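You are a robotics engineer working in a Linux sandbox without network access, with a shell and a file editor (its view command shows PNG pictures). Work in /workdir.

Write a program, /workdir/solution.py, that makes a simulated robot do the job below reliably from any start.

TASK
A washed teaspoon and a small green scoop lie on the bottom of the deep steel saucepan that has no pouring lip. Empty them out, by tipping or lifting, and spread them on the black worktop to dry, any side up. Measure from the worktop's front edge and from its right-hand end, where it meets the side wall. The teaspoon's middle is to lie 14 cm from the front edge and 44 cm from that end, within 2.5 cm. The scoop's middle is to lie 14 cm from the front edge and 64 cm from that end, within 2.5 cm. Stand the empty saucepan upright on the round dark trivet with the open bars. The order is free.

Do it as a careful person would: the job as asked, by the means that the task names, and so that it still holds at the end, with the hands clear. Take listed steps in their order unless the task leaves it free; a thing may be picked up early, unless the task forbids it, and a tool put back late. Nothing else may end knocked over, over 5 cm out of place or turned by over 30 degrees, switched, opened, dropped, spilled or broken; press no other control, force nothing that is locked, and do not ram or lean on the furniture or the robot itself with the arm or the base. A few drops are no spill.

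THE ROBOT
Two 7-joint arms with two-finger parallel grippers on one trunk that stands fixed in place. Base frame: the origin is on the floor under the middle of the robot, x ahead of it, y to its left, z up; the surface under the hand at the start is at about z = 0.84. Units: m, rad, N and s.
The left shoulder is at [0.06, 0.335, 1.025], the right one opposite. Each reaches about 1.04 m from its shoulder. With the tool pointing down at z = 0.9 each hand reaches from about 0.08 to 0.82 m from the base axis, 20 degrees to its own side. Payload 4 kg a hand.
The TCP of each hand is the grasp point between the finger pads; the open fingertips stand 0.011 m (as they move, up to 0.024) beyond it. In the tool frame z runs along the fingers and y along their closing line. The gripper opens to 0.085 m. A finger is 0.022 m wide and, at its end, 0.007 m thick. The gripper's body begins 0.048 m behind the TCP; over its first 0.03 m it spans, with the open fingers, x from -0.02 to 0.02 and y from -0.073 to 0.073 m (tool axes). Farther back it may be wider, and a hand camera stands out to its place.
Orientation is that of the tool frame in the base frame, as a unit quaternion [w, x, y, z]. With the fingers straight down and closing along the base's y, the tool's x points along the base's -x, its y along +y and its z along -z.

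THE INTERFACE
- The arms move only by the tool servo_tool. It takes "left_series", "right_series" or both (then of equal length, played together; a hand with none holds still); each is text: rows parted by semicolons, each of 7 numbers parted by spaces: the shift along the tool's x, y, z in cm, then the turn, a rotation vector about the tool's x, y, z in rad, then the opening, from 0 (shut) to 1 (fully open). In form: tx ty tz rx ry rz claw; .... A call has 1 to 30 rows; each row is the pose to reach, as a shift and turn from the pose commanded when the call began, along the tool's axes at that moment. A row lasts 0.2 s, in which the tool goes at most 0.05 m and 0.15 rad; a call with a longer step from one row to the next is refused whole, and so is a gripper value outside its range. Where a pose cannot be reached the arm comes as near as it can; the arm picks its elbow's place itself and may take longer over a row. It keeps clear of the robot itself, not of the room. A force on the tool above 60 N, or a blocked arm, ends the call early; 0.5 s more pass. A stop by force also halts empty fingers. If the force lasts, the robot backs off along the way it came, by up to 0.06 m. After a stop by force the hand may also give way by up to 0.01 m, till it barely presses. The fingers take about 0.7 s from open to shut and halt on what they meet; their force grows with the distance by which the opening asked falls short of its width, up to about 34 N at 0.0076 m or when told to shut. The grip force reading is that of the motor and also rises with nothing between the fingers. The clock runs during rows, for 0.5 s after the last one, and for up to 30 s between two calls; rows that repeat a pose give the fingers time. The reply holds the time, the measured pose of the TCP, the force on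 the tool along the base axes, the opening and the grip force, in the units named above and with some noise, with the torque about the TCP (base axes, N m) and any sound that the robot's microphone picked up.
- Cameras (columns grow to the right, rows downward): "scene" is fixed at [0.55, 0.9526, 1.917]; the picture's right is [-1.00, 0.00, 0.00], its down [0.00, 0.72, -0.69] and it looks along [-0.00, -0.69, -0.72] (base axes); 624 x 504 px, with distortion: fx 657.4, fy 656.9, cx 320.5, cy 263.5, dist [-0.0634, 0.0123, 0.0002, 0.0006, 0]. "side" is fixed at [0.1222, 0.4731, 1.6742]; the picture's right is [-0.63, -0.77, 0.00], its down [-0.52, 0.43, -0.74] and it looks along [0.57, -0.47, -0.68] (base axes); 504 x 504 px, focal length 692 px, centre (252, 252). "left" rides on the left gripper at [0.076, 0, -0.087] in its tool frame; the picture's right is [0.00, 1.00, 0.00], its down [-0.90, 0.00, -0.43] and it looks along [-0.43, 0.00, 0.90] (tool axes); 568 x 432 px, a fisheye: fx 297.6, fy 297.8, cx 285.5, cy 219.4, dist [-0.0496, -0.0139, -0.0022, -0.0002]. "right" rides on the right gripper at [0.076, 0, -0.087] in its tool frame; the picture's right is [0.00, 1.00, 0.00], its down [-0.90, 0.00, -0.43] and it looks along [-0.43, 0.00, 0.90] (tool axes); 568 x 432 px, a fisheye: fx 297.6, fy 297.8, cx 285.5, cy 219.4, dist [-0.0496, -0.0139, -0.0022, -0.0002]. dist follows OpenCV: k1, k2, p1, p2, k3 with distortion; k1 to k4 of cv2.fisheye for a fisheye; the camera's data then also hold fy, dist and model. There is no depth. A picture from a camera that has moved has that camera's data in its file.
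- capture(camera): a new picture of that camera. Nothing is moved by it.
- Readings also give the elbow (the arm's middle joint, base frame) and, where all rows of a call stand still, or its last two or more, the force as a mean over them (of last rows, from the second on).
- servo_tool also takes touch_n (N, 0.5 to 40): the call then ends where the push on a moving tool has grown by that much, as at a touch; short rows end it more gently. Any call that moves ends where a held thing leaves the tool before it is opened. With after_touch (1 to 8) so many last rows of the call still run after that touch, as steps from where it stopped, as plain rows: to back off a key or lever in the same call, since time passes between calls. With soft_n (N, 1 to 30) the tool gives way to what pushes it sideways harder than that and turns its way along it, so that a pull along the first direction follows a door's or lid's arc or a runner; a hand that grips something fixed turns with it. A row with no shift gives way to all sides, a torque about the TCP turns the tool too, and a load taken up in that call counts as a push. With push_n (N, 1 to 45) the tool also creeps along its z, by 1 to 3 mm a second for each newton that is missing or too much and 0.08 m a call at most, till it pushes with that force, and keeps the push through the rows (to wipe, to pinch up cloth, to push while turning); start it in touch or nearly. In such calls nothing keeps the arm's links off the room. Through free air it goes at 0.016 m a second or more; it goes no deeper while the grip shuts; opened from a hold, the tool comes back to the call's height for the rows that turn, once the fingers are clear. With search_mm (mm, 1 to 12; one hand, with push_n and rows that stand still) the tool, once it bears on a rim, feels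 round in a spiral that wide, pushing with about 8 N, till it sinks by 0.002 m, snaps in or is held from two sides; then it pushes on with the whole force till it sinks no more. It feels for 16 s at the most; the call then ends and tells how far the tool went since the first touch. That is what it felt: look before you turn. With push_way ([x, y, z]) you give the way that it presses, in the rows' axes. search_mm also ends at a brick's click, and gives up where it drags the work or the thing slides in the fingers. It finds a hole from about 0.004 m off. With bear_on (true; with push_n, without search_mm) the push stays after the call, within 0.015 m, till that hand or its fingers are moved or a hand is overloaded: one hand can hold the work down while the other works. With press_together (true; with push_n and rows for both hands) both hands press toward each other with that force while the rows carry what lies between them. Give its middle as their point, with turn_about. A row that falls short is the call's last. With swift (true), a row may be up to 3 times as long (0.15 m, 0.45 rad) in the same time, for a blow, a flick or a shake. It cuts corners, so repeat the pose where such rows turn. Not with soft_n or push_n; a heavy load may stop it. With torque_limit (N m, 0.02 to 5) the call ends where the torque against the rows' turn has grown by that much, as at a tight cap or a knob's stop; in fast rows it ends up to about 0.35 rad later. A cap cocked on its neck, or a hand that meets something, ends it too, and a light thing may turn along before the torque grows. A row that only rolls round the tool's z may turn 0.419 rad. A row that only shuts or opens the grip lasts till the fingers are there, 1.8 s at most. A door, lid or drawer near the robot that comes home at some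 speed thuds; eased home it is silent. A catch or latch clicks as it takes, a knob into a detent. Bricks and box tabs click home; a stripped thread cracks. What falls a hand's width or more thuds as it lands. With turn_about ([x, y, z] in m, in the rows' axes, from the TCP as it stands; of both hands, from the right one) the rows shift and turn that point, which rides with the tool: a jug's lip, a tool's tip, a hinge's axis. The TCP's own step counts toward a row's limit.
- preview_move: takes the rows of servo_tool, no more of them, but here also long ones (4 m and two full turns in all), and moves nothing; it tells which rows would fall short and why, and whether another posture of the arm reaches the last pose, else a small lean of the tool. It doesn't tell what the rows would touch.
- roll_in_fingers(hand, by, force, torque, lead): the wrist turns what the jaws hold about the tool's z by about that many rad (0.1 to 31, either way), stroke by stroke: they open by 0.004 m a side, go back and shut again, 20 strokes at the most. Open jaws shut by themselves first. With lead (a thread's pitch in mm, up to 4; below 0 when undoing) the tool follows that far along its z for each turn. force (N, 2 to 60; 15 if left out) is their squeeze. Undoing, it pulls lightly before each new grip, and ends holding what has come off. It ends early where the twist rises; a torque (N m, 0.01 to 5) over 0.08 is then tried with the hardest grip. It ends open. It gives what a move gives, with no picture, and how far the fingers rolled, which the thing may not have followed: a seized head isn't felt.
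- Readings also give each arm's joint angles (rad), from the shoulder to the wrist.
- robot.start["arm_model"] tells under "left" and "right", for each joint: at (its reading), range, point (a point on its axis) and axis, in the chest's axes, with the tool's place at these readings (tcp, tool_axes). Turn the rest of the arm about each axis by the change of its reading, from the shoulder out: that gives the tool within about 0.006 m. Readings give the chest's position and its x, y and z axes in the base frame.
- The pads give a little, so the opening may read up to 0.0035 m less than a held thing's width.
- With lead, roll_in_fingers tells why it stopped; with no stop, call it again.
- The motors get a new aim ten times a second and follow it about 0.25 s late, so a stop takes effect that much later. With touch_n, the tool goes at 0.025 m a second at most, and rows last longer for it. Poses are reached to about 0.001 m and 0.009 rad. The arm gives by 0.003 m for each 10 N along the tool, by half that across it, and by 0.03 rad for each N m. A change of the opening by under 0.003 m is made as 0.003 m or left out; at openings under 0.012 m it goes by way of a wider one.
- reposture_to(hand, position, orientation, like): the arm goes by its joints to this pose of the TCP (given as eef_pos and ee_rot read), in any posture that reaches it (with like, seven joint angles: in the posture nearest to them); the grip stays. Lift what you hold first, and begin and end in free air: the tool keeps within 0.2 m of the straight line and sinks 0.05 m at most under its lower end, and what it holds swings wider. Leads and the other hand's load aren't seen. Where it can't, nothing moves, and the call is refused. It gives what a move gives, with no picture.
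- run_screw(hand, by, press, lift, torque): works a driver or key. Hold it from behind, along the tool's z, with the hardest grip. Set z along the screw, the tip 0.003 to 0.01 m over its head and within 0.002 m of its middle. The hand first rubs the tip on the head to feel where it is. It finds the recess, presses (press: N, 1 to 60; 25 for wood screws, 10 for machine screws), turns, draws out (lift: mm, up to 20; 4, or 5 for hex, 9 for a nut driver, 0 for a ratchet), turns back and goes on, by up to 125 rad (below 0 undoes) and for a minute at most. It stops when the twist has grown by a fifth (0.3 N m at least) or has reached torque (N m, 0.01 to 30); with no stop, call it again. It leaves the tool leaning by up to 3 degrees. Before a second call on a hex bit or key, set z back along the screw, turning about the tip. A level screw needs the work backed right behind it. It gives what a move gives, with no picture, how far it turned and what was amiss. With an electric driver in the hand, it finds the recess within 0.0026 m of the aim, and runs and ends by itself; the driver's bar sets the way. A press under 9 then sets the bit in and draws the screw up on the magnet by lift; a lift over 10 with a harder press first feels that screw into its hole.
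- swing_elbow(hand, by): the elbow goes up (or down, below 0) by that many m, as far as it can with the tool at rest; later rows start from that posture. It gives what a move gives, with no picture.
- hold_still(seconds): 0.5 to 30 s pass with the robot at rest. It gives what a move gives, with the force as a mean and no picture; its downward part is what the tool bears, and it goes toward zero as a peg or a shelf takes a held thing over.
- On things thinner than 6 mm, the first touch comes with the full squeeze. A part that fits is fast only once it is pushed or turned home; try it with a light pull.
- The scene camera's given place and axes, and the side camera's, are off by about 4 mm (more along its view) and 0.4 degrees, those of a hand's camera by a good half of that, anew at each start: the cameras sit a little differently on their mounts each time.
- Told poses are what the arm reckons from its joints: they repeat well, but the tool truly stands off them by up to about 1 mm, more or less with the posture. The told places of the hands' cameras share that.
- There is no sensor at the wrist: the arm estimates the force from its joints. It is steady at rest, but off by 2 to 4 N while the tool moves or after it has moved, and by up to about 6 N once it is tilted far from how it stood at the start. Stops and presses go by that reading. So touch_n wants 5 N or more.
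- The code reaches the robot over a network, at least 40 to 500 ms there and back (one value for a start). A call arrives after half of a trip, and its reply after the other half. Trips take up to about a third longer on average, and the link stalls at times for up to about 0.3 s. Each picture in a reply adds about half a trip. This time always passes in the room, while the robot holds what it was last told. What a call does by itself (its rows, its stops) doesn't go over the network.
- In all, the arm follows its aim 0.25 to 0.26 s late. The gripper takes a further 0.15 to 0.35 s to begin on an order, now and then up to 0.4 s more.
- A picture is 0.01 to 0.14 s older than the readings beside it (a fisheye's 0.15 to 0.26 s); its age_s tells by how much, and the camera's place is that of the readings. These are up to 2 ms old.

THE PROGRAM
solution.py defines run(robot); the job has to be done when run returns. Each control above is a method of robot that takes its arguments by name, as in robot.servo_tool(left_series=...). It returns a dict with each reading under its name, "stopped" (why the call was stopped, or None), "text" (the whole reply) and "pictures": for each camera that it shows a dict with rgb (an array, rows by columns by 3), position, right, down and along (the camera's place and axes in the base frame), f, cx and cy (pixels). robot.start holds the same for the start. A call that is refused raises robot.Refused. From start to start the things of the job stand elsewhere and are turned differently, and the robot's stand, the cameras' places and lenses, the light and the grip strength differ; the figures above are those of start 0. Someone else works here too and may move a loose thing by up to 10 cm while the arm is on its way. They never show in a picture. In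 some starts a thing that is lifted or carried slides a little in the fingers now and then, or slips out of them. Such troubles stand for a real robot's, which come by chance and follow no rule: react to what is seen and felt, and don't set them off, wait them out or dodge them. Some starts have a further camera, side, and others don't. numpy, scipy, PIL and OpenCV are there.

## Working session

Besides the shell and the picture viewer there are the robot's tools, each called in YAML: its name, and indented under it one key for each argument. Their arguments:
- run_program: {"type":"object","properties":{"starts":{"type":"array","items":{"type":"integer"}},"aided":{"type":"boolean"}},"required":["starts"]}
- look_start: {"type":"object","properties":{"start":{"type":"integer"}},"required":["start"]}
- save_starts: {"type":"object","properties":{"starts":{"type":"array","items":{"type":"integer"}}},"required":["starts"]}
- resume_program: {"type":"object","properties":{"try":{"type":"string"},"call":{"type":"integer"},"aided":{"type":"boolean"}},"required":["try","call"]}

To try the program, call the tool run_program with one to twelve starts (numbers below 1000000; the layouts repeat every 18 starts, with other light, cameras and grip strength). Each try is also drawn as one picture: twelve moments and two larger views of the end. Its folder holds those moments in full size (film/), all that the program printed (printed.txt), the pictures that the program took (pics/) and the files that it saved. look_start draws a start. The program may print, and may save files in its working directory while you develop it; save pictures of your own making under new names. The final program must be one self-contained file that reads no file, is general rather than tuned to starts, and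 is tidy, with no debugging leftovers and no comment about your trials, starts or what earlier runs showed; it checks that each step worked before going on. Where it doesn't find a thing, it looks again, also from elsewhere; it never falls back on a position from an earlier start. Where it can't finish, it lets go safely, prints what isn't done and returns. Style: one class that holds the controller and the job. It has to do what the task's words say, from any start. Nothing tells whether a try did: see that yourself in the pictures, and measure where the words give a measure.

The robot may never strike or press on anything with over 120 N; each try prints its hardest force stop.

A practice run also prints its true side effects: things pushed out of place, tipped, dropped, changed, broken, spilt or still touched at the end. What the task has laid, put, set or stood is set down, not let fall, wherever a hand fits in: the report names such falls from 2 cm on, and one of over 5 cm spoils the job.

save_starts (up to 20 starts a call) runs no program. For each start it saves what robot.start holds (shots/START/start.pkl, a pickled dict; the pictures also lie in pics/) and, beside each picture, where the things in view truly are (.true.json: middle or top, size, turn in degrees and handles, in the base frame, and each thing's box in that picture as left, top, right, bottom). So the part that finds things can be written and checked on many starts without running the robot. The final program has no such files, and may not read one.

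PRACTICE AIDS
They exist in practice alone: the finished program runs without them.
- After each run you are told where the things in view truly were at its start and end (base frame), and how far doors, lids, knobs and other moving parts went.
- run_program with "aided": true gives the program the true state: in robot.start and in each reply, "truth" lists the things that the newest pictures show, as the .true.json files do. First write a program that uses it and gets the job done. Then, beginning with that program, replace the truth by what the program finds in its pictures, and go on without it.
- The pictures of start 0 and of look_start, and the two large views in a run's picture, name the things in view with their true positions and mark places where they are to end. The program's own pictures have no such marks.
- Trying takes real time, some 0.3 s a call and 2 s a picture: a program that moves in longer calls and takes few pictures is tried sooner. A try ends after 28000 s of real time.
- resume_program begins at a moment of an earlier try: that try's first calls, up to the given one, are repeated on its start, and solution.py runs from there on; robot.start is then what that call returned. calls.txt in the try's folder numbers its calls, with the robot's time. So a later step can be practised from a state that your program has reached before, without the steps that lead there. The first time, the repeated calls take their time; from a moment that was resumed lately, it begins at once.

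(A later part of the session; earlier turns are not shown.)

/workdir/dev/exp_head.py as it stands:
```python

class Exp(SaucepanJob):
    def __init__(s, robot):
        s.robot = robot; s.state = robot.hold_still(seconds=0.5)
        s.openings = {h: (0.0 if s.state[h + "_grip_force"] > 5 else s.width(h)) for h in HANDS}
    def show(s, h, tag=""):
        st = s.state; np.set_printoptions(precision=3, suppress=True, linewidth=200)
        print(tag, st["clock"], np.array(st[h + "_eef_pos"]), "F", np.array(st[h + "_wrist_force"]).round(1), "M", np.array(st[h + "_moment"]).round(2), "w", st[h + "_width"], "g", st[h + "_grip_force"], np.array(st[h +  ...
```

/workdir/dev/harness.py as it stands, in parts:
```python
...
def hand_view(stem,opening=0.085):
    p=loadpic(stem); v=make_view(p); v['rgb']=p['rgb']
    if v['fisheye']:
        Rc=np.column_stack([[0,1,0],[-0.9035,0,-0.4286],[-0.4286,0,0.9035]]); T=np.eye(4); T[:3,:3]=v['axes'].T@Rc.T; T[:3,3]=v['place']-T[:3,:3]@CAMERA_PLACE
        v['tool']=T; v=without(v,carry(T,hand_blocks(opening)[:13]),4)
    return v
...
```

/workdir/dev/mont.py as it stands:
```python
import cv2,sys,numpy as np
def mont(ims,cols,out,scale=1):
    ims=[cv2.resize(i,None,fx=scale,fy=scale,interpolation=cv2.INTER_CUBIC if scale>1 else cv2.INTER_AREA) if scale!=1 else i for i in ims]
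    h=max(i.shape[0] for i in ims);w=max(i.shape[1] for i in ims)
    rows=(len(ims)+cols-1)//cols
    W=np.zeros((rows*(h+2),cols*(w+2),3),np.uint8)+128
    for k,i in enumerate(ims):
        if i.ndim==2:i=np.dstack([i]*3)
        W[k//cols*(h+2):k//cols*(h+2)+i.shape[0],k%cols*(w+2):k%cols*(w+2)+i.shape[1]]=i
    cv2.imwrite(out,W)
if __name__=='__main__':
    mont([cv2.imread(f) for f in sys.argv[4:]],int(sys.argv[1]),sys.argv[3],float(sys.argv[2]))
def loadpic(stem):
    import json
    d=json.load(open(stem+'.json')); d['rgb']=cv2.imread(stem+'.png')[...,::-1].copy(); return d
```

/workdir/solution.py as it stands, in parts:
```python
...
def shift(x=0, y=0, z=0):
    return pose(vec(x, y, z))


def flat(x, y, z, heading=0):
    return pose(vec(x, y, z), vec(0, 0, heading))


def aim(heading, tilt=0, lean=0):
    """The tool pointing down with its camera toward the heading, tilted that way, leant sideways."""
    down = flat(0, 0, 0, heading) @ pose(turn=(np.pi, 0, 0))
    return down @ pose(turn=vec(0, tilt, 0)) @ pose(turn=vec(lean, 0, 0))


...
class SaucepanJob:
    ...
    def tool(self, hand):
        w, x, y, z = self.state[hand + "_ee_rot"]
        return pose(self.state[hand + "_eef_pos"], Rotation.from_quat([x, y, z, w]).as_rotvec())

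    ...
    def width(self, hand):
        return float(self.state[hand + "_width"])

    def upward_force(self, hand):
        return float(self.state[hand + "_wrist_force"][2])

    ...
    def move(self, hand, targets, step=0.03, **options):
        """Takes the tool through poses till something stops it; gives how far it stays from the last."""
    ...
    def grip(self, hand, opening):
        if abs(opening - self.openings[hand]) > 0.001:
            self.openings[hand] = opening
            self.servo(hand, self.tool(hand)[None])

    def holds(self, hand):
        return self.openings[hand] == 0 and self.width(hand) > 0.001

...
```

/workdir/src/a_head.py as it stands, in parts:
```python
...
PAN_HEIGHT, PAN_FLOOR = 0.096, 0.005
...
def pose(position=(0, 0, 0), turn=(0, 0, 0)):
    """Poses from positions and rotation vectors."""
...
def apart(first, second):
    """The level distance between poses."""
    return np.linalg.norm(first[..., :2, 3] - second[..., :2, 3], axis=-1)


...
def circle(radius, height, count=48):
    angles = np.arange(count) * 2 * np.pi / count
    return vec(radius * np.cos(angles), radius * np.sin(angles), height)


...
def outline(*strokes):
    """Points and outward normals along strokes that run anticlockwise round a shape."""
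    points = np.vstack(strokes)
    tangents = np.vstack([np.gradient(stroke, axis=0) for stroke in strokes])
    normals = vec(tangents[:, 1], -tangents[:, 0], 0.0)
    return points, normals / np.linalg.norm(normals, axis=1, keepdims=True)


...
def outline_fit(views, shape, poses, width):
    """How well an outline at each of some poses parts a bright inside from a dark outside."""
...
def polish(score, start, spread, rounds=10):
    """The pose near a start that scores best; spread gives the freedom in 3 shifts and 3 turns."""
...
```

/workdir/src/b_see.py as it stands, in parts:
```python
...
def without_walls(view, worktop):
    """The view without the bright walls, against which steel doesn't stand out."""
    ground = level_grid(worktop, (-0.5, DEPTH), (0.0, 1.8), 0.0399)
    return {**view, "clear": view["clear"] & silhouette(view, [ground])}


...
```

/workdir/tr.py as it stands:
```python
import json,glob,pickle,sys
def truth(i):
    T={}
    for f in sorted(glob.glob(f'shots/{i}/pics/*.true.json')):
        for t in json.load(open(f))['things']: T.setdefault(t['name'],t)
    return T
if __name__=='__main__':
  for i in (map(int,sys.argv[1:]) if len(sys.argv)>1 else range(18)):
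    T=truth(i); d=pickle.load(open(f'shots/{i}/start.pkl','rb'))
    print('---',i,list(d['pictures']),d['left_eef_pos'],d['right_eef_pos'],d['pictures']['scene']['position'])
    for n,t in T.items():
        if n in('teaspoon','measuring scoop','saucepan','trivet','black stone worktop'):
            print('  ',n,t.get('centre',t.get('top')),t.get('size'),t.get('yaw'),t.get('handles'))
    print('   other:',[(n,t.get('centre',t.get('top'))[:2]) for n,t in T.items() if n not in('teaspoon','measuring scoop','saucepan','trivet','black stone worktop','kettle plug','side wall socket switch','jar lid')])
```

resume_program:
  try: "012_start1"
  call: 66
  aided: true

```text
start 1: the program ran to its end; ended at 191 s after 23 calls; force stops 0; side effects: saucepan is still touched; picture: runs/014_start1/film.png
truly, at the start (base frame, m): teaspoon middle [0.76, 0.15, 0.852], turned -90.0 degrees; black stone worktop top [0.74, 0.4, 0.84], turned -90.0 degrees; measuring scoop middle [0.71, 0.176, 0.854], turned -90.0 degrees; saucepan middle [0.823, 0.15, 0.889], turned 0.0 degrees; trivet middle [0.991, -0.166, 0.849], turned -34.0 degrees; kettle plug middle [0.526, -0.457, 1.028], turned 180.0 degrees; dish cloth middle [0.503, -0.338, 0.843], its own corners [[0.419, -0.248, 0.843], [0.413, -0.417, 0.843], [0.582, -0.424, 0.844], [0.587, -0.255, 0.843]], 100% lying open; side wall socket switch middle [0.572, -0.467, 1.04], turned to 0.0 degrees (shut 0.0, open 10.0); jar lid middle [0.695, 0.408, 0.943], turned -90.0 degrees; kettle base middle [0.67, -0.365, 0.852], turned -28.0 degrees; milk powder jar middle [0.695, 0.408, 0.894], turned -90.0 degrees
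truly, at the end (base frame, m): teaspoon middle [0.529, -0.05, 0.847], turned -115.0 degrees; black stone worktop top [0.74, 0.4, 0.84], turned -90.0 degrees; measuring scoop middle [0.53, 0.15, 0.849], turned 135.0 degrees; saucepan middle [0.755, 0.013, 0.915], turned -134.0 degrees; trivet middle [0.991, -0.166, 0.849], turned -34.0 degrees; kettle plug middle [0.526, -0.457, 1.028], turned 180.0 degrees; side wall socket switch middle [0.572, -0.467, 1.04], turned to 0.0 degrees (shut 0.0, open 10.0); dish cloth middle [0.503, -0.338, 0.843], its own corners [[0.419, -0.248, 0.843], [0.413, -0.417, 0.843], [0.582, -0.424, 0.844], [0.587, -0.255, 0.843]], 100% lying open; kettle base middle [0.67, -0.365, 0.852], turned -28.0 degrees; jar lid middle [0.695, 0.408, 0.943], turned -90.0 degrees; milk powder jar middle [0.695, 0.408, 0.894], turned -90.0 degrees; kettle cord middle [0.684, -0.459, 0.864]
truly, parts that move: side wall socket switch turns from 0 (shut) to 10 (open) degrees: 0 at the start, 0 to 0 on the way, 0 at the end; top drawer slides from 0 (shut) to 567 (open) mm: 0 at the start, 0 to 0 on the way, 0 at the end; second drawer slides from 0 (shut) to 567 (open) mm: 0 at the start, 0 to 0 on the way, 0 at the end; left food cupboard door turns from 0 (shut) to 108 (open) degrees: 0 at the start, 0 to 0 on the way, 0 at the end
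start 167.4 [0.646 0.06  0.92 ] F [ 0.2  0.2 -0.9] M [0.41 0.22 0.29] w 0.0199 g 21.8 [ 0.824  0.934  0.042  1.15   0.89   1.265 -1.99 ] None 
    None [0.679, 0.094, 0.927] -134.0 2 [0.872, 0.983] [0.645 0.06  0.966] 0.0199 21.0 -6.7
    None [0.679, 0.095, 0.927] -134.0 2 [0.871, 0.982] [0.646 0.06  0.967] 0.0199 22.2 -6.2
    None [0.679, 0.095, 0.927] -134.0 2 [0.871, 0.982] [0.646 0.06  0.967] 0.0199 22.0 -6.2
    None [0.679, 0.095, 0.927] -134.0 2 [0.871, 0.982] [0.646 0.06  0.967] 0.0199 21.8 -6.3
    None [0.679, 0.095, 0.927] -134.0 2 [0.871, 0.982] [0.646 0.06  0.966] 0.0199 21.3 -5.9
    None [0.693, 0.078, 0.92] -134.0 5 [0.856, 0.984] [0.661 0.045 0.967] 0.0197 22.2 -6.6
    None [0.708, 0.063, 0.921] -134.0 5 [0.857, 0.985] [0.676 0.03  0.967] 0.0197 21.9 -5.9
    None [0.723, 0.047, 0.921] -133.0 5 [0.857, 0.984] [0.691 0.014 0.968] 0.0197 21.4 -7.0
    None [0.736, 0.032, 0.914] -133.0 7 [0.843, 0.984] [0.706 0.001 0.966] 0.0197 21.9 -7.1
    None [0.751, 0.016, 0.915] -134.0 7 [0.845, 0.985] [ 0.721 -0.016  0.969] 0.0197 22.1 -5.1
    None [0.755, 0.013, 0.915] -134.0 7 [0.844, 0.985] [ 0.724 -0.019  0.967] 0.0197 22.0 -6.6
```

```bash
cd /workdir; cat >> dev/exp_head.py <<'E'
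    def truth(s, h, name="saucepan"):
        r = s.robot.capture(camera=h); return [t for t in r["truth"] if t["name"] == name][0]
    def true_pan(s, h):
        t = s.truth(h); return flat(*t["centre"][:2], t["foot_top_z"][0], np.radians(t["yaw"])) @ shift(-0.083)
E
cat src/[a-y]_*.py dev/exp_head.py > solution.py; cat >> solution.py <<'E'
def run(robot):
    e = Exp(robot); h = "left"; pan = e.true_pan(h); print(pan[:3, 3])
    for pitch, r, z0 in ((40, 0.135, 0.092), (47, 0.135, 0.080), (54, 0.135, 0.070), (54, 0.15, 0.072), (61, 0.135, 0.062)):
        T = lambda z: pan @ shift(r, 0, z) @ aim(np.pi, np.radians(90 - pitch))
        e.move(h, T(z0 + 0.02), 0.02); out = []
        for k in range(8):
            z = z0 - 0.003 * k
            e.move(h, T(z), 0.004); t = e.truth(h)
            out.append(f"{e.tool(h)[2,3]-0.84:.4f}:{t['foot_top_z'][1]:.3f},{t['tilt']},{e.upward_force(h):.1f}")
            if t["tilt"] >= 1: break
        print(pitch, r, " ".join(out))
        e.move(h, T(z0 + 0.025), 0.01)
E
```

```text
(no output)
```

resume_program:
  try: "012_start1"
  call: 63
  aided: true

```text
start 1: the program ran to its end; ended at 214 s after 68 calls; force stops 0; side effects: none; picture: runs/015_start1/film.png
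truly, at the start (base frame, m): teaspoon middle [0.76, 0.15, 0.852], turned -90.0 degrees; black stone worktop top [0.74, 0.4, 0.84], turned -90.0 degrees; measuring scoop middle [0.71, 0.176, 0.854], turned -90.0 degrees; saucepan middle [0.823, 0.15, 0.889], turned 0.0 degrees; trivet middle [0.991, -0.166, 0.849], turned -34.0 degrees; kettle plug middle [0.526, -0.457, 1.028], turned 180.0 degrees; dish cloth middle [0.503, -0.338, 0.843], its own corners [[0.419, -0.248, 0.843], [0.413, -0.417, 0.843], [0.582, -0.424, 0.844], [0.587, -0.255, 0.843]], 100% lying open; side wall socket switch middle [0.572, -0.467, 1.04], turned to 0.0 degrees (shut 0.0, open 10.0); jar lid middle [0.695, 0.408, 0.943], turned -90.0 degrees; kettle base middle [0.67, -0.365, 0.852], turned -28.0 degrees; milk powder jar middle [0.695, 0.408, 0.894], turned -90.0 degrees
truly, at the end (base frame, m): teaspoon middle [0.529, -0.05, 0.847], turned -115.0 degrees; black stone worktop top [0.74, 0.4, 0.84], turned -90.0 degrees; measuring scoop middle [0.53, 0.15, 0.849], turned 135.0 degrees; saucepan middle [0.68, 0.096, 0.889], turned -135.0 degrees; trivet middle [0.991, -0.166, 0.849], turned -34.0 degrees; kettle plug middle [0.526, -0.457, 1.028], turned 180.0 degrees; side wall socket switch middle [0.572, -0.467, 1.04], turned to 0.0 degrees (shut 0.0, open 10.0); dish cloth middle [0.503, -0.338, 0.843], its own corners [[0.419, -0.248, 0.843], [0.413, -0.417, 0.843], [0.582, -0.424, 0.844], [0.587, -0.255, 0.843]], 100% lying open; jar lid middle [0.695, 0.408, 0.943], turned -90.0 degrees; milk powder jar middle [0.695, 0.408, 0.894], turned -90.0 degrees; kettle base middle [0.67, -0.365, 0.852], turned -28.0 degrees; kettle cord middle [0.684, -0.459, 0.864]
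truly, parts that move: side wall socket switch turns from 0 (shut) to 10 (open) degrees: 0 at the start, 0 to 0 on the way, 0 at the end; top drawer slides from 0 (shut) to 567 (open) mm: 0 at the start, 0 to 0 on the way, 0 at the end; second drawer slides from 0 (shut) to 567 (open) mm: 0 at the start, 0 to 0 on the way, 0 at the end; left food cupboard door turns from 0 (shut) to 108 (open) degrees: 0 at the start, 0 to 0 on the way, 0 at the end
[0.73865664 0.1557052  0.84      ]
40 0.135 0.0915:0.937,0,1.0 0.0894:0.937,0,-1.5 0.0864:0.937,0,1.1 0.0830:0.938,0,2.7 0.0807:0.940,1,2.0
47 0.135 0.0796:0.937,0,-0.2 0.0775:0.937,0,-0.2 0.0734:0.937,0,0.3 0.0711:0.937,0,0.5 0.0686:0.940,1,2.1
54 0.135 0.0700:0.937,0,0.9 0.0677:0.937,0,0.2 0.0639:0.937,0,-1.9 0.0601:0.937,0,0.2 0.0589:0.937,0,1.7 0.0561:0.940,1,2.7
54 0.15 0.0723:0.937,0,1.9 0.0692:0.937,0,0.2 0.0660:0.937,0,-0.6 0.0632:0.937,0,-0.2 0.0603:0.937,0,-0.5 0.0578:0.940,1,2.4
61 0.135 0.0616:0.937,0,-0.3 0.0594:0.937,0,-1.3 0.0560:0.937,0,-1.5 0.0529:0.937,0,0.4 0.0525:0.938,0,3.2 0.0497:0.944,2,6.7
```

```bash
cd /workdir; cat src/[a-y]_*.py dev/exp_head.py > solution.py; cat >> solution.py <<'E'
def run(robot):
    e = Exp(robot); h = "left"; pan = e.true_pan(h)
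    H = shift(0.135, 0, 0.067) @ aim(np.pi, np.radians(40))
    e.move(h, shift(z=0.03) @ pan @ H, 0.02); e.move(h, pan @ H, 0.005); e.grip(h, 0); e.show(h)
    def tr(tag):
        t = e.truth(h)
        print(tag, e.state["clock"], t["centre"], t["yaw"], t["tilt"], t["foot_top_z"], e.tool(h)[:3, 3].round(3), e.width(h), e.upward_force(h), np.round(e.state[h + "_moment"], 2), e.state["stopped"])
    tr("grip")
    e.move(h, shift(z=0.06) @ pan @ H, 0.006); tr("lift")
    for k in (1, 2, 3, 4, 3, 2, 1, 0, 1, 2, 3, 4, 3, 2, 1, 0):
        e.move(h, shift(0.028 * k, -0.028 * k, z=0.06) @ pan @ H, 0.012); tr(k)
        if not e.holds(h): break
E
```

```text
(no output)
```

resume_program:
  try: "012_start1"
  call: 63
  aided: true

```text
start 1: the program ran to its end; ended at 200 s after 40 calls; force stops 0; side effects: saucepan is still touched; picture: runs/016_start1/film.png
truly, at the start (base frame, m): teaspoon middle [0.76, 0.15, 0.852], turned -90.0 degrees; black stone worktop top [0.74, 0.4, 0.84], turned -90.0 degrees; measuring scoop middle [0.71, 0.176, 0.854], turned -90.0 degrees; saucepan middle [0.823, 0.15, 0.889], turned 0.0 degrees; trivet middle [0.991, -0.166, 0.849], turned -34.0 degrees; kettle plug middle [0.526, -0.457, 1.028], turned 180.0 degrees; dish cloth middle [0.503, -0.338, 0.843], its own corners [[0.419, -0.248, 0.843], [0.413, -0.417, 0.843], [0.582, -0.424, 0.844], [0.587, -0.255, 0.843]], 100% lying open; side wall socket switch middle [0.572, -0.467, 1.04], turned to 0.0 degrees (shut 0.0, open 10.0); jar lid middle [0.695, 0.408, 0.943], turned -90.0 degrees; kettle base middle [0.67, -0.365, 0.852], turned -28.0 degrees; milk powder jar middle [0.695, 0.408, 0.894], turned -90.0 degrees
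truly, at the end (base frame, m): teaspoon middle [0.529, -0.05, 0.847], turned -115.0 degrees; black stone worktop top [0.74, 0.4, 0.84], turned -90.0 degrees; measuring scoop middle [0.53, 0.15, 0.849], turned 135.0 degrees; saucepan middle [0.674, 0.088, 0.914], turned -134.0 degrees; trivet middle [0.991, -0.166, 0.849], turned -34.0 degrees; kettle plug middle [0.526, -0.457, 1.028], turned 180.0 degrees; side wall socket switch middle [0.572, -0.467, 1.04], turned to 0.0 degrees (shut 0.0, open 10.0); dish cloth middle [0.503, -0.338, 0.843], its own corners [[0.419, -0.248, 0.843], [0.413, -0.417, 0.843], [0.582, -0.424, 0.844], [0.587, -0.255, 0.843]], 100% lying open; jar lid middle [0.695, 0.408, 0.943], turned -90.0 degrees; milk powder jar middle [0.695, 0.408, 0.894], turned -90.0 degrees; kettle base middle [0.67, -0.365, 0.852], turned -28.0 degrees; kettle cord middle [0.684, -0.459, 0.864]
truly, parts that move: side wall socket switch turns from 0 (shut) to 10 (open) degrees: 0 at the start, 0 to 0 on the way, 0 at the end
 166.7 [0.645 0.059 0.906] F [-2.6 -0.3  1.3] M [ 0.13  0.19 -0.18] w 0.0223 g 17.0 [ 0.731  0.904 -0.031  1.138  0.784  1.22  -1.883] None 
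grip 166.7 [0.681, 0.096, 0.889] -134.0 0 [0.84, 0.937] [0.645 0.059 0.906] 0.0223 1.3 [ 0.13  0.19 -0.18] None
lift 169.9 [0.673, 0.088, 0.915] -134.0 10 [0.838, 0.991] [0.645 0.058 0.967] 0.0197 -3.4 [0.2  0.25 0.09] None
1 171.8 [0.701, 0.06, 0.915] -134.0 10 [0.838, 0.992] [0.672 0.031 0.967] 0.0197 -2.6 [0.18 0.11 0.23] None
2 173.6 [0.729, 0.032, 0.915] -134.0 10 [0.838, 0.992] [0.701 0.002 0.967] 0.0197 -3.0 [0.37 0.16 0.42] None
3 175.8 [0.747, 0.015, 0.915] -134.0 9 [0.838, 0.991] [ 0.719 -0.015  0.967] 0.0197 -1.9 [0.25 0.18 0.15] None
4 177.9 [0.748, 0.014, 0.915] -134.0 9 [0.838, 0.991] [ 0.719 -0.016  0.967] 0.0197 -2.5 [0.19 0.1  0.08] None
3 179.4 [0.75, 0.014, 0.914] -134.0 9 [0.838, 0.99] [ 0.721 -0.016  0.965] 0.0197 -4.6 [ 0.44 -0.1   0.22] None
2 181.2 [0.73, 0.029, 0.916] -134.0 10 [0.836, 0.996] [0.701 0.001 0.969] 0.0197 -3.3 [-0.08  0.13 -0.18] None
1 183.8 [0.7, 0.061, 0.915] -133.0 9 [0.838, 0.992] [0.672 0.031 0.967] 0.0197 -2.2 [ 0.26 -0.01  0.  ] None
0 185.6 [0.674, 0.088, 0.914] -134.0 9 [0.837, 0.992] [0.645 0.059 0.967] 0.0197 -1.1 [ 0.22 -0.19 -0.2 ] None
1 188.1 [0.702, 0.06, 0.915] -134.0 10 [0.837, 0.992] [0.673 0.031 0.967] 0.0197 -4.2 [0.13 0.43 0.07] None
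2 190.0 [0.729, 0.032, 0.915] -134.0 10 [0.838, 0.993] [0.7   0.002 0.968] 0.0197 -3.1 [-0.04  0.33  0.18] None
3 191.6 [0.746, 0.015, 0.914] -134.0 9 [0.838, 0.991] [ 0.718 -0.015  0.967] 0.0197 -1.6 [0.19 0.38 0.27] None
4 192.8 [0.746, 0.015, 0.914] -134.0 9 [0.838, 0.99] [ 0.717 -0.015  0.966] 0.0197 -1.0 [0.31 0.38 0.39] None
3 194.2 [0.748, 0.014, 0.914] -134.0 9 [0.838, 0.99] [ 0.719 -0.016  0.966] 0.0197 -2.9 [0.41 0.21 0.28] None
2 196.0 [0.731, 0.03, 0.915] -134.0 9 [0.838, 0.991] [0.702 0.001 0.967] 0.0197 -3.2 [ 0.29 -0.4  -0.22] None
1 197.9 [0.702, 0.061, 0.914] -134.0 9 [0.838, 0.99] [0.673 0.031 0.967] 0.0197 -1.7 [ 0.1  -0.02 -0.04] None
0 199.8 [0.674, 0.088, 0.914] -134.0 9 [0.838, 0.99] [0.644 0.058 0.966] 0.0197 -3.9 [ 0.32  0.08 -0.03] None
```

```bash
cd /workdir; cat src/[a-y]_*.py dev/exp_head.py > solution.py; cat >> solution.py <<'E'
def run(robot):
    e = Exp(robot); h = "left"; pan = e.true_pan(h)
    H = shift(0.135, 0, 0.076) @ aim(np.pi, np.radians(45))
    e.move(h, shift(z=0.03) @ pan @ H, 0.02); e.move(h, pan @ H, 0.005); e.grip(h, 0); e.show(h)
    def tr(tag):
        t = e.truth(h)
        print(tag, e.state["clock"], t["centre"][2], t["yaw"], t["tilt"], t["foot_top_z"], round(e.tool(h)[2, 3], 3), e.width(h), e.upward_force(h), e.state["stopped"] or "")
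    tr("grip")
    for z in (0.02, 0.04, 0.06, 0.08):
        e.move(h, shift(z=z) @ pan @ H, 0.006); tr("lift")
    for k in (1, 2, 1, 0, -1, -2, -1, 0, 1, 2, 1, 0, -1, -2, -1, 0):
        e.move(h, shift(0.028 * k, -0.028 * k, z=0.08) @ pan @ H, 0.012); tr(k)
        if not e.holds(h): break
E
```

```text
(no output)
```

resume_program:
  try: "012_start1"
  call: 63
  aided: true

```text
start 1: the program ran to its end; ended at 204 s after 46 calls; force stops 0; side effects: saucepan is still touched; picture: runs/017_start1/film.png
truly, at the start (base frame, m): teaspoon middle [0.76, 0.15, 0.852], turned -90.0 degrees; black stone worktop top [0.74, 0.4, 0.84], turned -90.0 degrees; measuring scoop middle [0.71, 0.176, 0.854], turned -90.0 degrees; saucepan middle [0.823, 0.15, 0.889], turned 0.0 degrees; trivet middle [0.991, -0.166, 0.849], turned -34.0 degrees; kettle plug middle [0.526, -0.457, 1.028], turned 180.0 degrees; dish cloth middle [0.503, -0.338, 0.843], its own corners [[0.419, -0.248, 0.843], [0.413, -0.417, 0.843], [0.582, -0.424, 0.844], [0.587, -0.255, 0.843]], 100% lying open; side wall socket switch middle [0.572, -0.467, 1.04], turned to 0.0 degrees (shut 0.0, open 10.0); jar lid middle [0.695, 0.408, 0.943], turned -90.0 degrees; kettle base middle [0.67, -0.365, 0.852], turned -28.0 degrees; milk powder jar middle [0.695, 0.408, 0.894], turned -90.0 degrees
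truly, at the end (base frame, m): teaspoon middle [0.529, -0.05, 0.847], turned -115.0 degrees; black stone worktop top [0.74, 0.4, 0.84], turned -90.0 degrees; measuring scoop middle [0.53, 0.15, 0.849], turned 135.0 degrees; saucepan middle [0.678, 0.092, 0.954], turned -134.0 degrees; trivet middle [0.991, -0.166, 0.849], turned -34.0 degrees; kettle plug middle [0.526, -0.457, 1.028], turned 180.0 degrees; side wall socket switch middle [0.572, -0.467, 1.04], turned to 0.0 degrees (shut 0.0, open 10.0); dish cloth middle [0.503, -0.338, 0.843], its own corners [[0.419, -0.248, 0.843], [0.413, -0.417, 0.843], [0.582, -0.424, 0.844], [0.587, -0.255, 0.843]], 100% lying open; jar lid middle [0.695, 0.408, 0.943], turned -90.0 degrees; milk powder jar middle [0.695, 0.408, 0.894], turned -90.0 degrees; kettle base middle [0.67, -0.365, 0.852], turned -28.0 degrees; kettle cord middle [0.684, -0.459, 0.864]
truly, parts that move: side wall socket switch turns from 0 (shut) to 10 (open) degrees: 0 at the start, 0 to 0 on the way, 0 at the end
 166.5 [0.645 0.059 0.916] F [-1.9 -1.4  0.5] M [0.34 0.11 0.08] w 0.0199 g 21.0 [ 0.778  0.911  0.002  1.148  0.84   1.237 -1.934] None 
grip 166.5 0.889 -134.0 0 [0.84, 0.937] 0.916 0.0199 0.5 
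lift 168.3 0.908 -134.0 1 [0.856, 0.96] 0.936 0.0199 -4.9 
lift 170.1 0.928 -134.0 0 [0.878, 0.978] 0.956 0.0199 -6.6 
lift 171.9 0.948 -134.0 0 [0.898, 0.998] 0.976 0.0199 -6.2 
lift 173.7 0.968 -134.0 0 [0.918, 1.018] 0.996 0.0199 -6.4 
1 175.6 0.969 -134.0 1 [0.917, 1.021] 0.996 0.0199 -5.8 
2 177.5 0.967 -134.0 1 [0.915, 1.019] 0.996 0.0199 -5.5 
1 179.3 0.968 -134.0 1 [0.917, 1.019] 0.997 0.0199 -6.4 
0 181.1 0.967 -134.0 1 [0.916, 1.018] 0.996 0.0199 -6.6 
-1 183.2 0.961 -134.0 3 [0.902, 1.02] 0.995 0.0199 -6.2 
-2 185.0 0.962 -134.0 3 [0.903, 1.021] 0.997 0.0199 -6.6 
-1 186.8 0.961 -134.0 3 [0.903, 1.02] 0.996 0.0199 -6.1 
0 188.8 0.961 -134.0 3 [0.903, 1.019] 0.995 0.0199 -5.5 
1 190.7 0.962 -134.0 3 [0.903, 1.022] 0.997 0.0199 -5.8 
2 192.7 0.961 -134.0 3 [0.902, 1.021] 0.996 0.0199 -4.6 
1 194.7 0.961 -134.0 4 [0.902, 1.021] 0.995 0.0199 -5.3 
0 196.5 0.962 -134.0 3 [0.903, 1.021] 0.997 0.0199 -6.7 
-1 198.3 0.96 -134.0 3 [0.901, 1.02] 0.996 0.0199 -6.4 
-2 200.2 0.961 -134.0 3 [0.903, 1.02] 0.996 0.0199 -6.6 
-1 201.9 0.954 -134.0 6 [0.888, 1.02] 0.995 0.0199 -6.2 
0 203.7 0.954 -134.0 6 [0.887, 1.022] 0.996 0.0199 -8.6
```

```bash
cd /workdir; cat >> dev/harness.py <<'E'
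TRUE_NAMES = {"pan": "saucepan", "trivet": "trivet", "teaspoon": "teaspoon", "scoop": "measuring scoop"}
def true_pose(name, t):
    yaw = np.radians(t["yaw"])
    if name == "pan": return flat(*t["centre"][:2], t["foot_top_z"][0], yaw) @ shift(-0.083)
    if name == "trivet": return flat(*t["centre"][:2], t["foot_top_z"][1], yaw)
    h = np.array(t["handles"][0]) - t["centre"]
    return flat(*t["centre"][:2], t["foot_top_z"][0], np.arctan2(h[1], h[0]))
def run_shots(run):
    L=pickle.load(open(f'/workdir/runs/{run}/log.pkl','rb')); pics=sorted(p for p in glob.glob(f'/workdir/runs/{run}/pics/*.png') if not p.split('/')[-1].startswith('000'))
    for s,p in zip(L['shots'],pics):
        assert p.endswith(s['cam']+'.png'); s['stem']=p[:-4]; s['run']=run
    return L['shots']
def shot_view(s): return hand_view(s['stem'],min(max(s['width'] or 0,0),0.085))
E
python3 - <<'E'
exec(open('/workdir/dev/harness.py').read())
for run in ['011_start0']+[f'012_start{i}' for i in (1,2,10,13,16)]:
    out=[]
    for s in run_shots(run)[:26]:
        t=s['truth'].get('saucepan')
        if s['why']!='look/find' or not t or t['tilt']>0: continue
        P=true_pose('pan',t); v=shot_view(s)
        if apart(pose(v['place']),P)>0.1: continue
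        v=without_walls(v,s['worktop']); best=[]
        for R in np.arange(0.085,0.0925,0.0005):
            sh=outline(circle(R,PAN_HEIGHT,96)); f=polish(lambda p:outline_fit([v],sh,p,0.0012),P,(0.003,0.003,0,0,0,0),5); best.append((outline_fit([v],sh,f[None],0.0012)[0],R))
        b=np.array(best); w=np.exp((b[:,0]-b[:,0].max())/0.02); out.append(f"{1000*(w@b[:,1])/w.sum():.1f}")
    print(run,*out)
for s in run_shots('012_start16'):
    t=s['truth'].get('measuring scoop')
    if t and s['n']<50: print(s['n'],t['centre'],t['yaw'],t['tilt'])
E
```

```text
011_start0 88.4 88.8 88.7 88.8 88.8
012_start1 87.4 86.9 87.3 87.5 87.7
012_start2 86.5 87.7 87.5 87.5 87.6 87.6 87.7 86.5
012_start10 88.7 88.8 88.7 88.8
012_start13 86.5 86.4 87.6 87.7
012_start16 87.2 87.1 87.0 87.2 87.2
3 [0.662, -0.413, 0.854] -135.0 0
5 [0.662, -0.413, 0.854] -135.0 0
9 [0.662, -0.413, 0.854] -135.0 0
13 [0.662, -0.413, 0.854] -135.0 0
16 [0.662, -0.413, 0.854] -135.0 0
29 [0.662, -0.413, 0.854] -135.0 0
31 [0.662, -0.413, 0.854] -135.0 0
34 [0.662, -0.413, 0.854] -135.0 0
46 [0.701, -0.471, 0.854] -126.0 0
49 [0.701, -0.471, 0.854] -126.0 0
```

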